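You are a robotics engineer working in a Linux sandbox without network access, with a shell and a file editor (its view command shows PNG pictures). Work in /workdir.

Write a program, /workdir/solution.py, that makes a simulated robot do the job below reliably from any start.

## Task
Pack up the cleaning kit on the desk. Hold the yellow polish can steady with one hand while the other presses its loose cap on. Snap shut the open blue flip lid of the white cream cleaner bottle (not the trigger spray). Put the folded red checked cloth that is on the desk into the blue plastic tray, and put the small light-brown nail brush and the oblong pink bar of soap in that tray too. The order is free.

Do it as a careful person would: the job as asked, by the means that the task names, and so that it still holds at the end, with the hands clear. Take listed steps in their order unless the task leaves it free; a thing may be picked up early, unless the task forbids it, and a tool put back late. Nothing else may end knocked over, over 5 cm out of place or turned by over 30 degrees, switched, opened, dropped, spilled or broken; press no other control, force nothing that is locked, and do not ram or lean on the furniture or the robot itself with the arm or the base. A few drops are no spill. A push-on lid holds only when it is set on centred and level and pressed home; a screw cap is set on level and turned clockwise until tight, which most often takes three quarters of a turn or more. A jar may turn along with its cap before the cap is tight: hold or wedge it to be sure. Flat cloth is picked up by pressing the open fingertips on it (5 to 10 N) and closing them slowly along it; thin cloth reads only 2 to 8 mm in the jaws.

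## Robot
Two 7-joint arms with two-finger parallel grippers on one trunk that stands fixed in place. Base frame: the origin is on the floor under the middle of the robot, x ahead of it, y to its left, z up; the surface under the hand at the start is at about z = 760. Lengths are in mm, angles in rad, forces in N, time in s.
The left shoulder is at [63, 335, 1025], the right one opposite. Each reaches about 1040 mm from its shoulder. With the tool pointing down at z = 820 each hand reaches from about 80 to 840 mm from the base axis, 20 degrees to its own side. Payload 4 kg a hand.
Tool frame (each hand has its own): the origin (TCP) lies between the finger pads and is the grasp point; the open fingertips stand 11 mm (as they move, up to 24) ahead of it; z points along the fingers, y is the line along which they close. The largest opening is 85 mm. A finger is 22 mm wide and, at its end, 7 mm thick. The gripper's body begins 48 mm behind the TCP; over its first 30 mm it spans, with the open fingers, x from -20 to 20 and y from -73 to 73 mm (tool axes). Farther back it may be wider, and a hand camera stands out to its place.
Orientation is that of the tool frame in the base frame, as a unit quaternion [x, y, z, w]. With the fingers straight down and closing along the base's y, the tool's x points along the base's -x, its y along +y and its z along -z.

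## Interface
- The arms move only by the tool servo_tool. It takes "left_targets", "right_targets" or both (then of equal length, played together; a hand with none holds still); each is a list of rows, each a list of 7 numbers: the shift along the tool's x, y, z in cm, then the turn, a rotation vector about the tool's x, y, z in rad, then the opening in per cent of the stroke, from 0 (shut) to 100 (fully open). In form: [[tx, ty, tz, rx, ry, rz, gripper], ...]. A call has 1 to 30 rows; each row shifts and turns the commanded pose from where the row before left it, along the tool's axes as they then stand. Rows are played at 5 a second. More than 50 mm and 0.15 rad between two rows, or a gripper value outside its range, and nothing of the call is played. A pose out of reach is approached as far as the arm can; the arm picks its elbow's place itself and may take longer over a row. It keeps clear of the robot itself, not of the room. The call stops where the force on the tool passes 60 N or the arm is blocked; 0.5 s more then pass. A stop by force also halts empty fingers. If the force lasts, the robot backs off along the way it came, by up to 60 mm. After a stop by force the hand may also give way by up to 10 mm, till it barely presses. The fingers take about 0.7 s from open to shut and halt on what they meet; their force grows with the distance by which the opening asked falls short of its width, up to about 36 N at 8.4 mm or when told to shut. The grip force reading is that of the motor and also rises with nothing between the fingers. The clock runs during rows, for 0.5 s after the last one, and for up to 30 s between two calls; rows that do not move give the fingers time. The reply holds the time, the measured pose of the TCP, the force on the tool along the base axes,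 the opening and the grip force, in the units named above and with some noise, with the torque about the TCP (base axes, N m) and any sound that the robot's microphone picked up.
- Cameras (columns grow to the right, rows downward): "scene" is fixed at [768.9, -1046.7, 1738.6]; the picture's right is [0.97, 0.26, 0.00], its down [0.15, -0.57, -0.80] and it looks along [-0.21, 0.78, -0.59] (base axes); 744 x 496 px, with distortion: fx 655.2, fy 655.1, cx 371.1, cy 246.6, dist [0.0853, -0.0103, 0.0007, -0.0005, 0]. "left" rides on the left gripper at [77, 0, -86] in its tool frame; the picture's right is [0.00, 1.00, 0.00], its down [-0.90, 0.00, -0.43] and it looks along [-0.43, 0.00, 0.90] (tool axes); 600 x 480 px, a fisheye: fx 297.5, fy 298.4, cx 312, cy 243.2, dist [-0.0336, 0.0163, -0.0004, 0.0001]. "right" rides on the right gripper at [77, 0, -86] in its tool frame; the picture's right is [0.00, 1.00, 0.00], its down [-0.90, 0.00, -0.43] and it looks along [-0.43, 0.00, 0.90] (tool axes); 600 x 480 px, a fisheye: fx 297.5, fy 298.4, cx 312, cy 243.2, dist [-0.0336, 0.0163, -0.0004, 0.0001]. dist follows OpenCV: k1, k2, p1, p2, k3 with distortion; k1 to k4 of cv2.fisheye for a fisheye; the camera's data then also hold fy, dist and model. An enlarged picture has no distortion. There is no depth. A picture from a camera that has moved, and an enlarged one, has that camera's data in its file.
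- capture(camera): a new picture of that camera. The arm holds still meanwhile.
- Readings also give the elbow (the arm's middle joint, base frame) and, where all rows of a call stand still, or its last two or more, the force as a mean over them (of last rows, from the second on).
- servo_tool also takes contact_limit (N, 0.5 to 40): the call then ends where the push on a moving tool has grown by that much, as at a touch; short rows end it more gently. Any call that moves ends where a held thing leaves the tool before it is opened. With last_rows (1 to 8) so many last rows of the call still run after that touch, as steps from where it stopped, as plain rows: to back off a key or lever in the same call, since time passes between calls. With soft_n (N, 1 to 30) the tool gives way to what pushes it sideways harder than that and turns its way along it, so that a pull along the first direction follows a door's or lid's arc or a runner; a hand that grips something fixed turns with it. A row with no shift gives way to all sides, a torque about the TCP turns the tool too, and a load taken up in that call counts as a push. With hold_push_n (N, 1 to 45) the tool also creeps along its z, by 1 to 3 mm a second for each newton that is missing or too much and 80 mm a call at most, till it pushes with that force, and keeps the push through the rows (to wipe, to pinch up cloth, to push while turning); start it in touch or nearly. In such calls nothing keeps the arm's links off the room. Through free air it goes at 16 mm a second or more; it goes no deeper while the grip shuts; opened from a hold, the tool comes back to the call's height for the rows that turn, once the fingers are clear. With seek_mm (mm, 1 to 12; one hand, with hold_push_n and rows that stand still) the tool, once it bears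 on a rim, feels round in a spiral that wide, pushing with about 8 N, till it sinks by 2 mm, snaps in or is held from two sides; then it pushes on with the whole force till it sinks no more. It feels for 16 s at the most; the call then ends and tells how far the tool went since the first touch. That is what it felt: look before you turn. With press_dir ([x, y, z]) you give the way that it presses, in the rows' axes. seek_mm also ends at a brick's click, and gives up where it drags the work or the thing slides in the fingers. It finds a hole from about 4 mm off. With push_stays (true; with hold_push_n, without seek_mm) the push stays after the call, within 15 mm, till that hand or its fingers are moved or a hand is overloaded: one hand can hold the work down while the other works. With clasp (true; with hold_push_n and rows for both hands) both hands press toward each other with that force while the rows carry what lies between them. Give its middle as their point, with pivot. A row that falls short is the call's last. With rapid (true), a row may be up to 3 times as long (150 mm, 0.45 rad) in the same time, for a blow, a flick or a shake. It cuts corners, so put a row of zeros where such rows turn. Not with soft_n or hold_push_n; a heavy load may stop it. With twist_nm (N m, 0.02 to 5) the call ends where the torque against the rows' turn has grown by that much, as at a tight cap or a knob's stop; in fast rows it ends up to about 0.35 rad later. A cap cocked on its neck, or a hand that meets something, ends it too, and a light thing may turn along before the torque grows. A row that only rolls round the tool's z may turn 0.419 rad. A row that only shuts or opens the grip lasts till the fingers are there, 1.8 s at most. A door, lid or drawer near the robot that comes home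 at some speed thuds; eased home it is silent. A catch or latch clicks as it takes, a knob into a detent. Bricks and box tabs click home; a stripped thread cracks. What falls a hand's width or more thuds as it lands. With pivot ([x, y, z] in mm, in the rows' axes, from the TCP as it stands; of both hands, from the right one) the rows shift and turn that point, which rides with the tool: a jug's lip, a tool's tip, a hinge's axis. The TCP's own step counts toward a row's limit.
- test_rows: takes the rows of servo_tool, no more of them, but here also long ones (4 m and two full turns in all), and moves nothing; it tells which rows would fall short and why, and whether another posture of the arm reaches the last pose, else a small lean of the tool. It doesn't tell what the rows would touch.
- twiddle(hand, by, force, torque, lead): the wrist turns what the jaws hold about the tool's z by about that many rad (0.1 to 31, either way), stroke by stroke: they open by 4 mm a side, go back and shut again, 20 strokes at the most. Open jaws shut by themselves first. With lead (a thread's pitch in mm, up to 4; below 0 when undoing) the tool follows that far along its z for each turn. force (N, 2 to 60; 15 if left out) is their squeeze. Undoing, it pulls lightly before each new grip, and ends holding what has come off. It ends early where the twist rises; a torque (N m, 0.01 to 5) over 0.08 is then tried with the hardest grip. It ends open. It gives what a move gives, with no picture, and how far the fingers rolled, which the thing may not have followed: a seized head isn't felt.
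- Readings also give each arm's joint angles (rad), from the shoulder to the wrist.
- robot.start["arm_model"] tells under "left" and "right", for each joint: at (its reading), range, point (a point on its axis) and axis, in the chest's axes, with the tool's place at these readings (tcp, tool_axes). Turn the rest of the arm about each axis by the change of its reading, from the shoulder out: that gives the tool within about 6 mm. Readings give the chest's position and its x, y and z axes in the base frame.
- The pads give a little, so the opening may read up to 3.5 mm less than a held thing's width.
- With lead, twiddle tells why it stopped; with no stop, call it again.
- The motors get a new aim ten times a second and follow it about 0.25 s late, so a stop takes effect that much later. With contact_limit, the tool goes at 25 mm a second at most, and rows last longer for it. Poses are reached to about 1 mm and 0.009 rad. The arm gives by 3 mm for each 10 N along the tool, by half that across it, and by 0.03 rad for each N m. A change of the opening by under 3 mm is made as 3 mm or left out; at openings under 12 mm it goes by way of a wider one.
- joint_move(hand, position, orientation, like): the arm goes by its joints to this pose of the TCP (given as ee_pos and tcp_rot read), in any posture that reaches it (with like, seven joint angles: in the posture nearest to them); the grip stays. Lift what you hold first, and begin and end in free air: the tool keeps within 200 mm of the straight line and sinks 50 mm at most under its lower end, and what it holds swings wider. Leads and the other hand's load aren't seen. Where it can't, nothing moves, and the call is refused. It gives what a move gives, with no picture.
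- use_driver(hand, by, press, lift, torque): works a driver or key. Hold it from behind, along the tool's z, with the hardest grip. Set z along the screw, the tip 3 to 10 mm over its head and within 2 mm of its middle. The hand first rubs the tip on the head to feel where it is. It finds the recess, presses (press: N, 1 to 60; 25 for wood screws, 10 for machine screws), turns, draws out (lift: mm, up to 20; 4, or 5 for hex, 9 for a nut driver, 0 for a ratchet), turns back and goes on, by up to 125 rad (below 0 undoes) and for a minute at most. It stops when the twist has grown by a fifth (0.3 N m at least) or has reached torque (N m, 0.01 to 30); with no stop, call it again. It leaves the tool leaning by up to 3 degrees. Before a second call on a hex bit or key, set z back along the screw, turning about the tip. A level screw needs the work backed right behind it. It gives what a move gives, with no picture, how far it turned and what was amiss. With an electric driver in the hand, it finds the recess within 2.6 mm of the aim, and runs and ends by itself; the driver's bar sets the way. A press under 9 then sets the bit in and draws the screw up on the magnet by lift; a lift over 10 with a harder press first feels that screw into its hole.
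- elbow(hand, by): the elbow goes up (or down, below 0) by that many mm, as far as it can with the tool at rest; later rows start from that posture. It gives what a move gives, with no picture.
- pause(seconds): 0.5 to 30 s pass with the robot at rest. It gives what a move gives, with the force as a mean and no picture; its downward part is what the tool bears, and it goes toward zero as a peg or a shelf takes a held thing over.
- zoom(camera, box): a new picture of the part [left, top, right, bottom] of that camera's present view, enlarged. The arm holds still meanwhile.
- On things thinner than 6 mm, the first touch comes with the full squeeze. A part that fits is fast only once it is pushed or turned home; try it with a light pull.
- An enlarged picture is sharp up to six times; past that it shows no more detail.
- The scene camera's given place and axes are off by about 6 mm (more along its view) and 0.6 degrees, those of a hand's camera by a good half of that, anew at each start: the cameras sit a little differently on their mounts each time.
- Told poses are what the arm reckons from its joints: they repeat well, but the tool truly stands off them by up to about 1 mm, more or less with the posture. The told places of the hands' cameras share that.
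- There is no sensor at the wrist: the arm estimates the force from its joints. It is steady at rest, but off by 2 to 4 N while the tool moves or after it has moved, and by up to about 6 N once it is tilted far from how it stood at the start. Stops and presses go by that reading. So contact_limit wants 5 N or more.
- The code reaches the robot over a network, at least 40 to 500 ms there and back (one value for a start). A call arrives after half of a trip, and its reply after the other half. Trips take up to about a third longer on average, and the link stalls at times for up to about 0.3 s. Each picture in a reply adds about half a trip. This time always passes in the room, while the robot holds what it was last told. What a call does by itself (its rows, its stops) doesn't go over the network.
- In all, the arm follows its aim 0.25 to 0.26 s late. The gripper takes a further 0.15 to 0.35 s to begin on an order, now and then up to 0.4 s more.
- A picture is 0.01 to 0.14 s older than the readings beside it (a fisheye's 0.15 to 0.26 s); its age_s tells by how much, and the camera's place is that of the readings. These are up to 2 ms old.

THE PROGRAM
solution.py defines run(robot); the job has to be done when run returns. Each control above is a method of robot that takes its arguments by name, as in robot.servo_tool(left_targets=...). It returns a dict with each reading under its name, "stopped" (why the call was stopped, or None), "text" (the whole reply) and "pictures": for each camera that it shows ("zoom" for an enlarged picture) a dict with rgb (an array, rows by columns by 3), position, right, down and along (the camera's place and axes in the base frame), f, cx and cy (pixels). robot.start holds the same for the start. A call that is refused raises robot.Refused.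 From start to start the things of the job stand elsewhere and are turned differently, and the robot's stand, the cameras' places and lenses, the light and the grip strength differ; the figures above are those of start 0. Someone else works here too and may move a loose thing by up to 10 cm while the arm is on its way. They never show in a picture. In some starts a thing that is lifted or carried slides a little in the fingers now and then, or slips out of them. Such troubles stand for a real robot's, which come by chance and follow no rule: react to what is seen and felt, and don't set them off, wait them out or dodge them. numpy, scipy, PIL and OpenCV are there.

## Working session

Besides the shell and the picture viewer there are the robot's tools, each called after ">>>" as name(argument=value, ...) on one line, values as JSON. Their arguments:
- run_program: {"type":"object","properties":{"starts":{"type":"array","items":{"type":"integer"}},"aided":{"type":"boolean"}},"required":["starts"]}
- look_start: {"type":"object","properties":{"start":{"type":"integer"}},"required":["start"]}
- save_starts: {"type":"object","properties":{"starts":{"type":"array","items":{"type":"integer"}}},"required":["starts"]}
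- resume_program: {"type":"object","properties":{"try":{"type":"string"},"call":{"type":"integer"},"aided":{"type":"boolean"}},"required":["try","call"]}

Start 0 reads:
clock: 0.0
left_ee_pos: [365.5, 88.3, 1159.6]
left_tcp_rot: [0.002, 1.0, 0.0, 0.001]
left_force: [0.0, 0.0, 0.0]
left_moment: [0.0, 0.0, 0.0]
left_width: 85.3
left_finger_force: 0.1
left_joint angles: [0.574, 0.187, -0.12, 1.288, 0.023, 1.667, 2.456]
left_elbow: [128.1, 293.1, 1438.0]
right_ee_pos: [362.1, -283.6, 1195.6]
right_tcp_rot: [0.001, 1.0, 0.0, 0.0]
right_force: [0.0, 0.0, 0.0]
right_moment: [0.0, 0.0, 0.0]
right_width: 85.3
right_finger_force: 0.1
right_joint angles: [1.705, -0.201, 1.281, 1.414, 0.197, 1.782, 2.752]
right_elbow: [80.0, -406.0, 1438.0]
chest position: [-0.0, 0.2, 1024.7]
chest axes: [[1.0, 0.0, 0.0], [0.0, 1.0, 0.0], [0.0, 0.0, 1.0]]
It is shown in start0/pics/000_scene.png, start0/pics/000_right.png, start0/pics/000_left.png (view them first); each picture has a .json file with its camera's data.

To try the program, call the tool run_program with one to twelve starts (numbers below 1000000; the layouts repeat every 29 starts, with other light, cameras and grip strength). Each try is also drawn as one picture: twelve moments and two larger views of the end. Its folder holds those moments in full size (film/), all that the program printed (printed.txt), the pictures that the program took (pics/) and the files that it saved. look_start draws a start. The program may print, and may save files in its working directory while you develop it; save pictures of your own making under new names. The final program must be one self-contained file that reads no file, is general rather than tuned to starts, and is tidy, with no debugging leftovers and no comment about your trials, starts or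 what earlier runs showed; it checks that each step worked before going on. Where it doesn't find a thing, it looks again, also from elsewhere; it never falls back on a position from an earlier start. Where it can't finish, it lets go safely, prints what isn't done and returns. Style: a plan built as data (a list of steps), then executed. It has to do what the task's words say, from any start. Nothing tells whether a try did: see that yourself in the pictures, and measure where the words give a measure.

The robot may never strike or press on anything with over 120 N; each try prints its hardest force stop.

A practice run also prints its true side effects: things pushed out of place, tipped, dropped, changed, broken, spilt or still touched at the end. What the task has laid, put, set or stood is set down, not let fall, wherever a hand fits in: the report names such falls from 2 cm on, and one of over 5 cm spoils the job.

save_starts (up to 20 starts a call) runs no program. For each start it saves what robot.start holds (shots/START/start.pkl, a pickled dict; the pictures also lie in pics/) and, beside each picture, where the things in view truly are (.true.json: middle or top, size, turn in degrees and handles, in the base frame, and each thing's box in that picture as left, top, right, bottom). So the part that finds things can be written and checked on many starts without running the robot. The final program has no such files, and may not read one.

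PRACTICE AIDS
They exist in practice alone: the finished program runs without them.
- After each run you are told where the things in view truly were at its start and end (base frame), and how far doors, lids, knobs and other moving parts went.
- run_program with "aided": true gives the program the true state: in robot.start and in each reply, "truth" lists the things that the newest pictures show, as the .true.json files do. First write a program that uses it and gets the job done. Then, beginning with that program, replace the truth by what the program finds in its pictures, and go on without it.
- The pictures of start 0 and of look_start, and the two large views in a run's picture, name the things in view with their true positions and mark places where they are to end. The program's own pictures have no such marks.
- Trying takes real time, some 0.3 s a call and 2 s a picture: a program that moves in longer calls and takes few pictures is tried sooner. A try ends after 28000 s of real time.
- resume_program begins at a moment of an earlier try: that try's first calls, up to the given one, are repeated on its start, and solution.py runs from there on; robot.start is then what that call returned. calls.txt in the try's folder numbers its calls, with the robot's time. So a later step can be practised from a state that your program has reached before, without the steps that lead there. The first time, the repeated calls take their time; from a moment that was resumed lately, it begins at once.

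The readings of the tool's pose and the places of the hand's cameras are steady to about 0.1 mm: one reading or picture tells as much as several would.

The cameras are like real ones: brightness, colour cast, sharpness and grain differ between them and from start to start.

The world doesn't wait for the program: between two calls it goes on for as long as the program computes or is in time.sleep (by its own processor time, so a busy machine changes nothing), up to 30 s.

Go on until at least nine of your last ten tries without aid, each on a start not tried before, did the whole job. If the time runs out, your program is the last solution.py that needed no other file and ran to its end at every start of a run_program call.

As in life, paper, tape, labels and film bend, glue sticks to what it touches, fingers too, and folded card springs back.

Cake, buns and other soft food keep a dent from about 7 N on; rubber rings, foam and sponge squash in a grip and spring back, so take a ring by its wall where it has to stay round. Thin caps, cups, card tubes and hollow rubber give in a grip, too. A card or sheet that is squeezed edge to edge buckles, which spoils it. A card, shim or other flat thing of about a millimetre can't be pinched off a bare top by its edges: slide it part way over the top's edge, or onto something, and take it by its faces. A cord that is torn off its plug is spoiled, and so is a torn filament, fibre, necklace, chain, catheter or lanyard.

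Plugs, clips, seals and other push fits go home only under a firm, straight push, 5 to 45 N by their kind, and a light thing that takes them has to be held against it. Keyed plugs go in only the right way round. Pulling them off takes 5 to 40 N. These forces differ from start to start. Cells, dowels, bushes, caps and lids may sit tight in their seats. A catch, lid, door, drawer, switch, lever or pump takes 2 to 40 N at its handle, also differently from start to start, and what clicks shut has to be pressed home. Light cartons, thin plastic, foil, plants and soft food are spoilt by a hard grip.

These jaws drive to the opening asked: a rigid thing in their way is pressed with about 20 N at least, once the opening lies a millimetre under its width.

```bash
cd /workdir; ls -laR . | head -50; cat start0/pics/*.json; nproc; free -g; python3 -V; pip list 2>/dev/null
```

```text
.:
total 16
drwxr-xr-x  4 agent agent 4096 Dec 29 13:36 .
drwxr-xr-x 22 root  root  4096 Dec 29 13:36 ..
drwxr-xr-x  2 agent agent 4096 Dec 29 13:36 pics
drwxr-xr-x  3 agent agent 4096 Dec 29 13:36 start0

./pics:
total 8
drwxr-xr-x 2 agent agent 4096 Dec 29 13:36 .
drwxr-xr-x 4 agent agent 4096 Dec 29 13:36 ..

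./start0:
total 12
drwxr-xr-x 3 agent agent 4096 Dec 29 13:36 .
drwxr-xr-x 4 agent agent 4096 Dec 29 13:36 ..
drwxr-xr-x 2 agent agent 4096 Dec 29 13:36 pics

./start0/pics:
total 1268
drwxr-xr-x 2 agent agent   4096 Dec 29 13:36 .
drwxr-xr-x 3 agent agent   4096 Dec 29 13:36 ..
-rw-r--r-- 1 agent agent    269 Jan  1  1970 000_left.json
-rw-r--r-- 1 agent agent 366355 Jan  1  1970 000_left.png
-rw-r--r-- 1 agent agent    273 Jan  1  1970 000_right.json
-rw-r--r-- 1 agent agent 420933 Jan  1  1970 000_right.png
-rw-r--r-- 1 agent agent    276 Jan  1  1970 000_scene.json
-rw-r--r-- 1 agent agent 484547 Jan  1  1970 000_scene.png
{"position": [288.6, 88.3, 1245.6], "right": [0.0031, 1.0, 0.0004], "down": [0.9016, -0.0029, 0.4325], "along": [0.4325, -0.001, -0.9016], "f": 297.5, "cx": 312.0, "cy": 243.2, "fy": 298.4, "dist": [-0.0336, 0.0163, -0.0004, 0.0001], "model": "fisheye", "age_s": 0.191}{"position": [285.5, -284.4, 1280.8], "right": [0.0006, 1.0, -0.0002], "down": [0.9022, -0.0005, 0.4312], "along": [0.4312, -0.0004, -0.9022], "f": 297.5, "cx": 312.0, "cy": 243.2, "fy": 298.4, "dist": [-0.0336, 0.0163, -0.0004, 0.0001], "model": "fisheye", "age_s": 0.187}{"position": [768.9, -1046.7, 1738.6], "right": [0.9661, 0.2581, 0.0], "down": [0.1535, -0.5746, -0.8039], "along": [-0.2075, 0.7767, -0.5947], "f": 655.2, "cx": 371.1, "cy": 246.6, "fy": 655.1, "dist": [0.0853, -0.0103, 0.0007, -0.0005, 0], "model": "radial", "age_s": 0.065}2
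               total        used        free      shared  buff/cache   available
Mem:               3           0           3           0           0           3
Swap:              0           0           0
Python 3.13.15
```

View /workdir/start0/pics/000_scene.png

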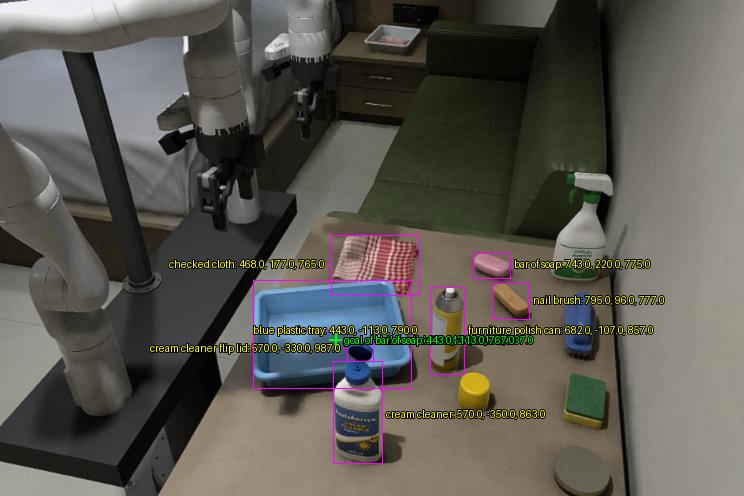

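View /workdir/start0/pics/000_left.png

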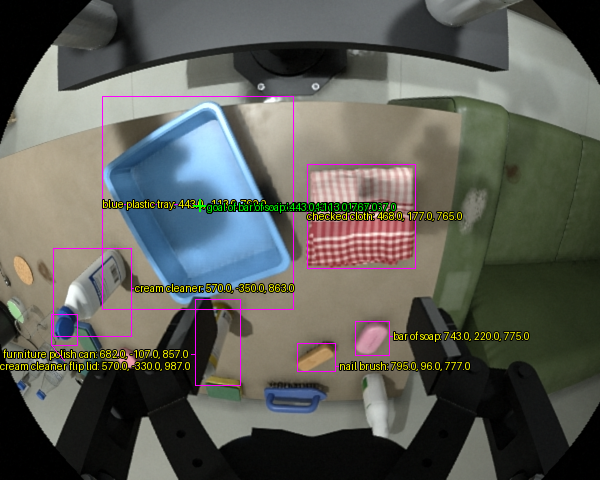

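View /workdir/start0/pics/000_right.png

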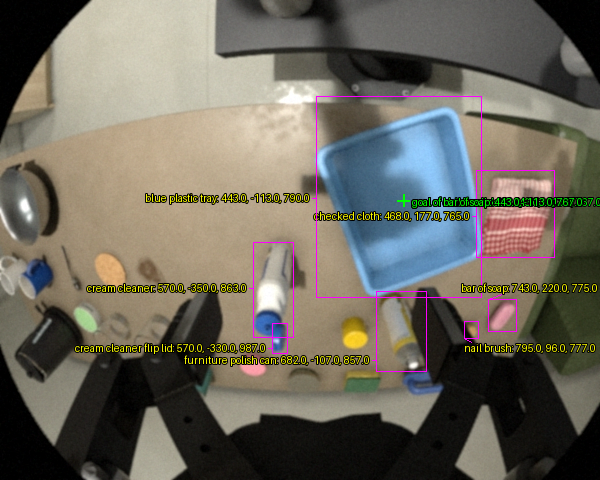

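>>> save_starts(starts=[0,1,2,3,4,5,6,7,8,9,10,11,12,13,14,15,16,17,18,19])

```text
shots/0: start.pkl, pics/000_scene.true.json, pics/000_right.true.json, pics/000_left.true.json
shots/1: start.pkl, pics/000_scene.true.json, pics/000_right.true.json, pics/000_left.true.json
shots/2: start.pkl, pics/000_scene.true.json, pics/000_right.true.json, pics/000_left.true.json
shots/3: start.pkl, pics/000_scene.true.json, pics/000_right.true.json, pics/000_left.true.json
shots/4: start.pkl, pics/000_scene.true.json, pics/000_right.true.json, pics/000_left.true.json
shots/5: start.pkl, pics/000_scene.true.json, pics/000_right.true.json, pics/000_left.true.json
shots/6: start.pkl, pics/000_scene.true.json, pics/000_right.true.json, pics/000_left.true.json
shots/7: start.pkl, pics/000_scene.true.json, pics/000_right.true.json, pics/000_left.true.json
shots/8: start.pkl, pics/000_scene.true.json, pics/000_right.true.json, pics/000_left.true.json
shots/9: start.pkl, pics/000_scene.true.json, pics/000_right.true.json, pics/000_left.true.json
shots/10: start.pkl, pics/000_scene.true.json, pics/000_right.true.json, pics/000_left.true.json
shots/11: start.pkl, pics/000_scene.true.json, pics/000_right.true.json, pics/000_left.true.json
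shots/12: start.pkl, pics/000_scene.true.json, pics/000_right.true.json, pics/000_left.true.json
shots/13: start.pkl, pics/000_scene.true.json, pics/000_right.true.json, pics/000_left.true.json
shots/14: start.pkl, pics/000_scene.true.json, pics/000_right.true.json, pics/000_left.true.json
shots/15: start.pkl, pics/000_scene.true.json, pics/000_right.true.json, pics/000_left.true.json
shots/16: start.pkl, pics/000_scene.true.json, pics/000_right.true.json, pics/000_left.true.json
shots/17: start.pkl, pics/000_scene.true.json, pics/000_right.true.json, pics/000_left.true.json
shots/18: start.pkl, pics/000_scene.true.json, pics/000_right.true.json, pics/000_left.true.json
shots/19: start.pkl, pics/000_scene.true.json, pics/000_right.true.json, pics/000_left.true.json
```

```bash
cd /workdir; ls -R shots | head -40; python3 -c "
import cv2, scipy, numpy, PIL; print(cv2.__version__, scipy.__version__, numpy.__version__, PIL.__version__)"; python3 -c "import matplotlib" ; python3 -c "import sklearn"; python3 -c "import torch"; which gcc
```

```text
shots:
0
1
10
11
12
13
14
15
16
17
18
19
2
3
4
5
6
7
8
9

shots/0:
pics
start.pkl

shots/0/pics:
000_left.json
000_left.png
000_left.true.json
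000_right.json
000_right.png
000_right.true.json
000_scene.json
000_scene.png
000_scene.true.json

shots/1:
pics
start.pkl
4.12.0 1.16.1 2.3.5 12.3.0Traceback (most recent call last):
  File "<string>", line 1, in <module>
    import matplotlib
ModuleNotFoundError: No module named 'matplotlib'
Traceback (most recent call last):
  File "<string>", line 1, in <module>
    import sklearn
ModuleNotFoundError: No module named 'sklearn'
Traceback (most recent call last):
  File "<string>", line 1, in <module>
    import torch
ModuleNotFoundError: No module named 'torch'
which: no gcc in (/usr/local/sbin:/usr/local/bin:/usr/sbin:/usr/bin:/sbin:/bin)
```

```bash
cd /workdir; cat shots/0/pics/*.true.json; echo; python3 -c "
import pickle
d=pickle.load(open('shots/0/start.pkl','rb'))
for k,v in d.items():
    if k=='pictures':
        for c,p in v.items(): print(c,{a:(b if a!='rgb' else b.shape) for a,b in p.items()})
    else: print(k,repr(v))
"
mkdir -p view; python3 -c "
from PIL import Image
for g in range(4):
    W=Image.new('RGB',(744*2,496*3))
    for i in range(6):
        s=g*6+i
        if s>19: break
        W.paste(Image.open(f'shots/{s}/pics/000_scene.png'),((i%2)*744,(i//2)*496))
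    W.save(f'view/sc{g}.png')
"
```

```text
{"time_s": 0.0, "things": [{"name": "furniture polish can", "centre": [682.0, -107.0, 857.0], "size": [57.0, 57.0, 195.0], "yaw": 76.0, "tilt": 0, "foot_top_z": [760.0, 955.0], "box": [195, 299, 240, 385]}, {"name": "cream cleaner flip lid", "centre": [570.0, -330.0, 987.0], "handles": [[570.0, -337.0, 1008.0]], "moves": "turns", "axis": [-1.0, 0.0, 0.0], "pivot": [570.0, -330.0, 967.0], "now": 80.0, "shut_open": [0.0, 150.0], "box": [51, 314, 77, 345]}, {"name": "checked cloth", "centre": [468.0, 177.0, 765.0], "corners": [[545.0, 283.0, 762.0], [376.0, 258.0, 767.0], [386.0, 87.0, 763.0], [565.0, 81.0, 761.0]], "top_z": 787.0, "own_corners": [[565.0, 81.0, 761.0], [553.0, 81.0, 768.0], [568.0, 123.0, 766.0], [564.0, 98.0, 764.0]], "lies_open": 0.25, "box": [307, 164, 415, 268]}, {"name": "blue plastic tray", "centre": [443.0, -113.0, 790.0], "size": [255.0, 303.0, 60.0], "yaw": -68.0, "tilt": 0, "foot_top_z": [760.0, 820.0], "box": [102, 96, 293, 309]}, {"name": "nail brush", "centre": [795.0, 96.0, 777.0], "size": [95.0, 36.0, 34.0], "yaw": 132.0, "tilt": 0, "foot_top_z": [760.0, 794.0], "box": [297, 343, 335, 371]}, {"name": "bar of soap", "centre": [743.0, 220.0, 775.0], "size": [87.0, 57.0, 30.0], "yaw": -20.0, "tilt": 0, "foot_top_z": [760.0, 790.0], "box": [355, 321, 389, 355]}, {"name": "cream cleaner", "centre": [570.0, -350.0, 863.0], "size": [80.0, 46.0, 205.0], "yaw": 0.0, "tilt": 0, "foot_top_z": [760.0, 965.0], "box": [53, 248, 131, 336]}]}{"time_s": 0.0, "things": [{"name": "furniture polish can", "centre": [682.0, -107.0, 857.0], "size": [57.0, 57.0, 195.0], "yaw": 76.0, "tilt": 0, "foot_top_z": [760.0, 955.0], "box": [376, 291, 426, 371]}, {"name": "cream cleaner flip lid", "centre": [570.0, -330.0, 987.0], "handles":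 [[570.0, -337.0, 1008.0]], "moves": "turns", "axis": [-1.0, 0.0, 0.0], "pivot": [570.0, -330.0, 967.0], "now": 80.0, "shut_open": [0.0, 150.0], "box": [272, 323, 287, 353]}, {"name": "checked cloth", "centre": [468.0, 177.0, 765.0], "corners": [[545.0, 283.0, 762.0], [376.0, 258.0, 767.0], [386.0, 87.0, 763.0], [565.0, 81.0, 761.0]], "top_z": 787.0, "own_corners": [[565.0, 81.0, 761.0], [553.0, 81.0, 768.0], [568.0, 123.0, 766.0], [564.0, 98.0, 764.0]], "lies_open": 0.25, "box": [476, 170, 554, 257]}, {"name": "blue plastic tray", "centre": [443.0, -113.0, 790.0], "size": [255.0, 303.0, 60.0], "yaw": -68.0, "tilt": 0, "foot_top_z": [760.0, 820.0], "box": [316, 96, 481, 297]}, {"name": "nail brush", "centre": [795.0, 96.0, 777.0], "size": [95.0, 36.0, 34.0], "yaw": 132.0, "tilt": 0, "foot_top_z": [760.0, 794.0], "box": [464, 321, 478, 338]}, {"name": "bar of soap", "centre": [743.0, 220.0, 775.0], "size": [87.0, 57.0, 30.0], "yaw": -20.0, "tilt": 0, "foot_top_z": [760.0, 790.0], "box": [488, 299, 516, 331]}, {"name": "cream cleaner", "centre": [570.0, -350.0, 863.0], "size": [80.0, 46.0, 205.0], "yaw": 0.0, "tilt": 0, "foot_top_z": [760.0, 965.0], "box": [253, 242, 293, 337]}]}{"time_s": 0.0, "things": [{"name": "furniture polish can", "centre": [682.0, -107.0, 857.0], "size": [57.0, 57.0, 195.0], "yaw": 76.0, "tilt": 0, "foot_top_z": [760.0, 955.0], "box": [430, 287, 464, 374]}, {"name": "cream cleaner flip lid", "centre": [570.0, -330.0, 987.0], "handles": [[570.0, -337.0, 1008.0]], "moves": "turns", "axis": [-1.0, 0.0, 0.0], "pivot": [570.0, -330.0, 967.0], "now": 80.0, "shut_open": [0.0, 150.0], "box": [347, 341, 373, 361]}, {"name": "checked cloth", "centre": [468.0, 177.0, 765.0], "corners": [[545.0, 283.0, 762.0], [376.0, 258.0, 767.0], [386.0, 87.0, 763.0], [565.0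, 81.0, 761.0]], "top_z": 787.0, "own_corners": [[565.0, 81.0, 761.0], [553.0, 81.0, 768.0], [568.0, 123.0, 766.0], [564.0, 98.0, 764.0]], "lies_open": 0.25, "box": [331, 235, 419, 295]}, {"name": "blue plastic tray", "centre": [443.0, -113.0, 790.0], "size": [255.0, 303.0, 60.0], "yaw": -68.0, "tilt": 0, "foot_top_z": [760.0, 820.0], "box": [253, 280, 411, 388]}, {"name": "nail brush", "centre": [795.0, 96.0, 777.0], "size": [95.0, 36.0, 34.0], "yaw": 132.0, "tilt": 0, "foot_top_z": [760.0, 794.0], "box": [492, 283, 529, 319]}, {"name": "bar of soap", "centre": [743.0, 220.0, 775.0], "size": [87.0, 57.0, 30.0], "yaw": -20.0, "tilt": 0, "foot_top_z": [760.0, 790.0], "box": [473, 253, 510, 278]}, {"name": "cream cleaner", "centre": [570.0, -350.0, 863.0], "size": [80.0, 46.0, 205.0], "yaw": 0.0, "tilt": 0, "foot_top_z": [760.0, 965.0], "box": [333, 361, 382, 463]}]}
stopped None
text 'clock: 0.0\nleft_ee_pos: [365.5, 88.3, 1159.6]\nleft_tcp_rot: [0.002, 1.0, 0.0, 0.001]\nleft_force: [0.0, 0.0, 0.0]\nleft_moment: [0.0, 0.0, 0.0]\nleft_width: 85.3\nleft_finger_force: 0.1\nleft_joint angles: [0.574, 0.187, -0.12, 1.288, 0.023, 1.667, 2.456]\nleft_elbow: [128.1, 293.1, 1438.0]\nright_ee_pos: [362.1, -283.6, 1195.6]\nright_tcp_rot: [0.001, 1.0, 0.0, 0.0]\nright_force: [0.0, 0.0, 0.0]\nright_moment: [0.0, 0.0, 0.0]\nright_width: 85.3\nright_finger_force: 0.1\nright_joint angles: [1.705, -0.201, 1.281, 1.414, 0.197, 1.782, 2.752]\nright_elbow: [80.0, -406.0, 1438.0]\nchest position: [-0.0, 0.2, 1024.7]\nchest axes: [[1.0, 0.0, 0.0], [0.0, 1.0, 0.0], [0.0, 0.0, 1.0]]'
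clock 0.0
left_ee_pos [365.5, 88.3, 1159.6]
left_tcp_rot [0.002, 1.0, 0.0, 0.001]
left_force [0.0, 0.0, 0.0]
left_moment [0.0, 0.0, 0.0]
left_width 85.3
left_finger_force 0.1
left_joint angles [0.574, 0.187, -0.12, 1.288, 0.023, 1.667, 2.456]
left_elbow [128.1, 293.1, 1438.0]
right_ee_pos [362.1, -283.6, 1195.6]
right_tcp_rot [0.001, 1.0, 0.0, 0.0]
right_force [0.0, 0.0, 0.0]
right_moment [0.0, 0.0, 0.0]
right_width 85.3
right_finger_force 0.1
right_joint angles [1.705, -0.201, 1.281, 1.414, 0.197, 1.782, 2.752]
right_elbow [80.0, -406.0, 1438.0]
chest position [-0.0, 0.2, 1024.7]
chest axes [[1.0, 0.0, 0.0], [0.0, 1.0, 0.0], [0.0, 0.0, 1.0]]
scene {'position': array([  768.9, -1046.7,  1738.6]), 'right': array([0.9661, 0.2581, 0.    ]), 'down': array([ 0.1535, -0.5746, -0.8039]), 'along': array([-0.2075,  0.7767, -0.5947]), 'f': 655.2, 'cx': 371.1, 'cy': 246.6, 'fy': 655.1, 'dist': array([ 0.0853, -0.0103,  0.0007, -0.0005,  0.    ]), 'model': 'radial', 'age_s': 0.065, 'rgb': (496, 744, 3)}
right {'position': array([ 285.5, -284.4, 1280.8]), 'right': array([ 6.e-04,  1.e+00, -2.e-04]), 'down': array([ 9.022e-01, -5.000e-04,  4.312e-01]), 'along': array([ 4.312e-01, -4.000e-04, -9.022e-01]), 'f': 297.5, 'cx': 312.0, 'cy': 243.2, 'fy': 298.4, 'dist': array([-0.0336,  0.0163, -0.0004,  0.0001]), 'model': 'fisheye', 'age_s': 0.187, 'rgb': (480, 600, 3)}
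left {'position': array([ 288.6,   88.3, 1245.6]), 'right': array([3.1e-03, 1.0e+00, 4.0e-04]), 'down': array([ 0.9016, -0.0029,  0.4325]), 'along': array([ 0.4325, -0.001 , -0.9016]), 'f': 297.5, 'cx': 312.0, 'cy': 243.2, 'fy': 298.4, 'dist': array([-0.0336,  0.0163, -0.0004,  0.0001]), 'model': 'fisheye', 'age_s': 0.191, 'rgb': (480, 600, 3)}
arm_model {'left': {'at': [0.57352, 0.1864, -0.12008, 1.28788, 0.02321, 1.66696, 2.45603], 'range': [[-3.05433, 3.05433], [-2.19911, 2.19911], [-3.05433, 3.05433], [0.03491, 2.53073], [-3.05433, 3.05433], [-2.04204, 2.04204], [-3.05433, 3.05433]], 'point': [[60.0, 330.0, -128.4], [62.9, 334.5, 0.0], [99.1, 318.7, 206.7], [127.8, 292.6, 413.6], [283.8, 155.8, 434.1], [365.1, 88.6, 444.4], [365.3, 88.4, 277.0]], 'axis': [[0.0, 0.0, -1.0], [0.5426, 0.84, 0.0], [0.1557, -0.1006, 0.9827], [0.6375, 0.7701, -0.0222], [0.768, -0.633, 0.0976], [0.6359, 0.7717, 0.0009], [0.0018, -0.0003, -1.0]], 'slides': [False, False, False, False, False, False, False], 'tcp': [365.5, 88.4, 134.9], 'tool_axes': [[-1.0, 0.0037, -0.0018], [0.0037, 1.0, -0.0003], [0.0018, -0.0003, -1.0]]}, 'right': {'at': [1.70588, -0.20124, 1.28107, 1.41441, 0.19775, 1.78146, 2.75169], 'range': [[-3.05433, 3.05433], [-2.19911, 2.19911], [-3.05433, 3.05433], [0.03491, 2.53073], [-3.05433, 3.05433], [-2.04204, 2.04204], [-3.05433, 3.05433]], 'point': [[60.0, -330.0, -128.4], [65.3, -329.3, 0.0], [77.3, -370.1, 206.1], [80.4, -406.1, 413.5], [266.4, -323.2, 458.3], [362.2, -283.7, 480.4], [362.1, -283.7, 313.0]], 'axis': [[0.0, 0.0, 1.0], [-0.9909, -0.1347, 0.0], [-0.0269, 0.1981, -0.9798], [-0.4096, 0.8919, 0.1916], [-0.905, -0.3706, -0.209], [-0.3789, 0.9254, -0.0005], [-0.0001, 0.0005, 1.0]], 'slides': [False, False, False, False, False, False, False], 'tcp': [362.1, -283.7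, 170.9], 'tool_axes': [[-1.0, 0.0013, -0.0001], [0.0013, 1.0, -0.0005], [0.0001, -0.0005, -1.0]]}}
```

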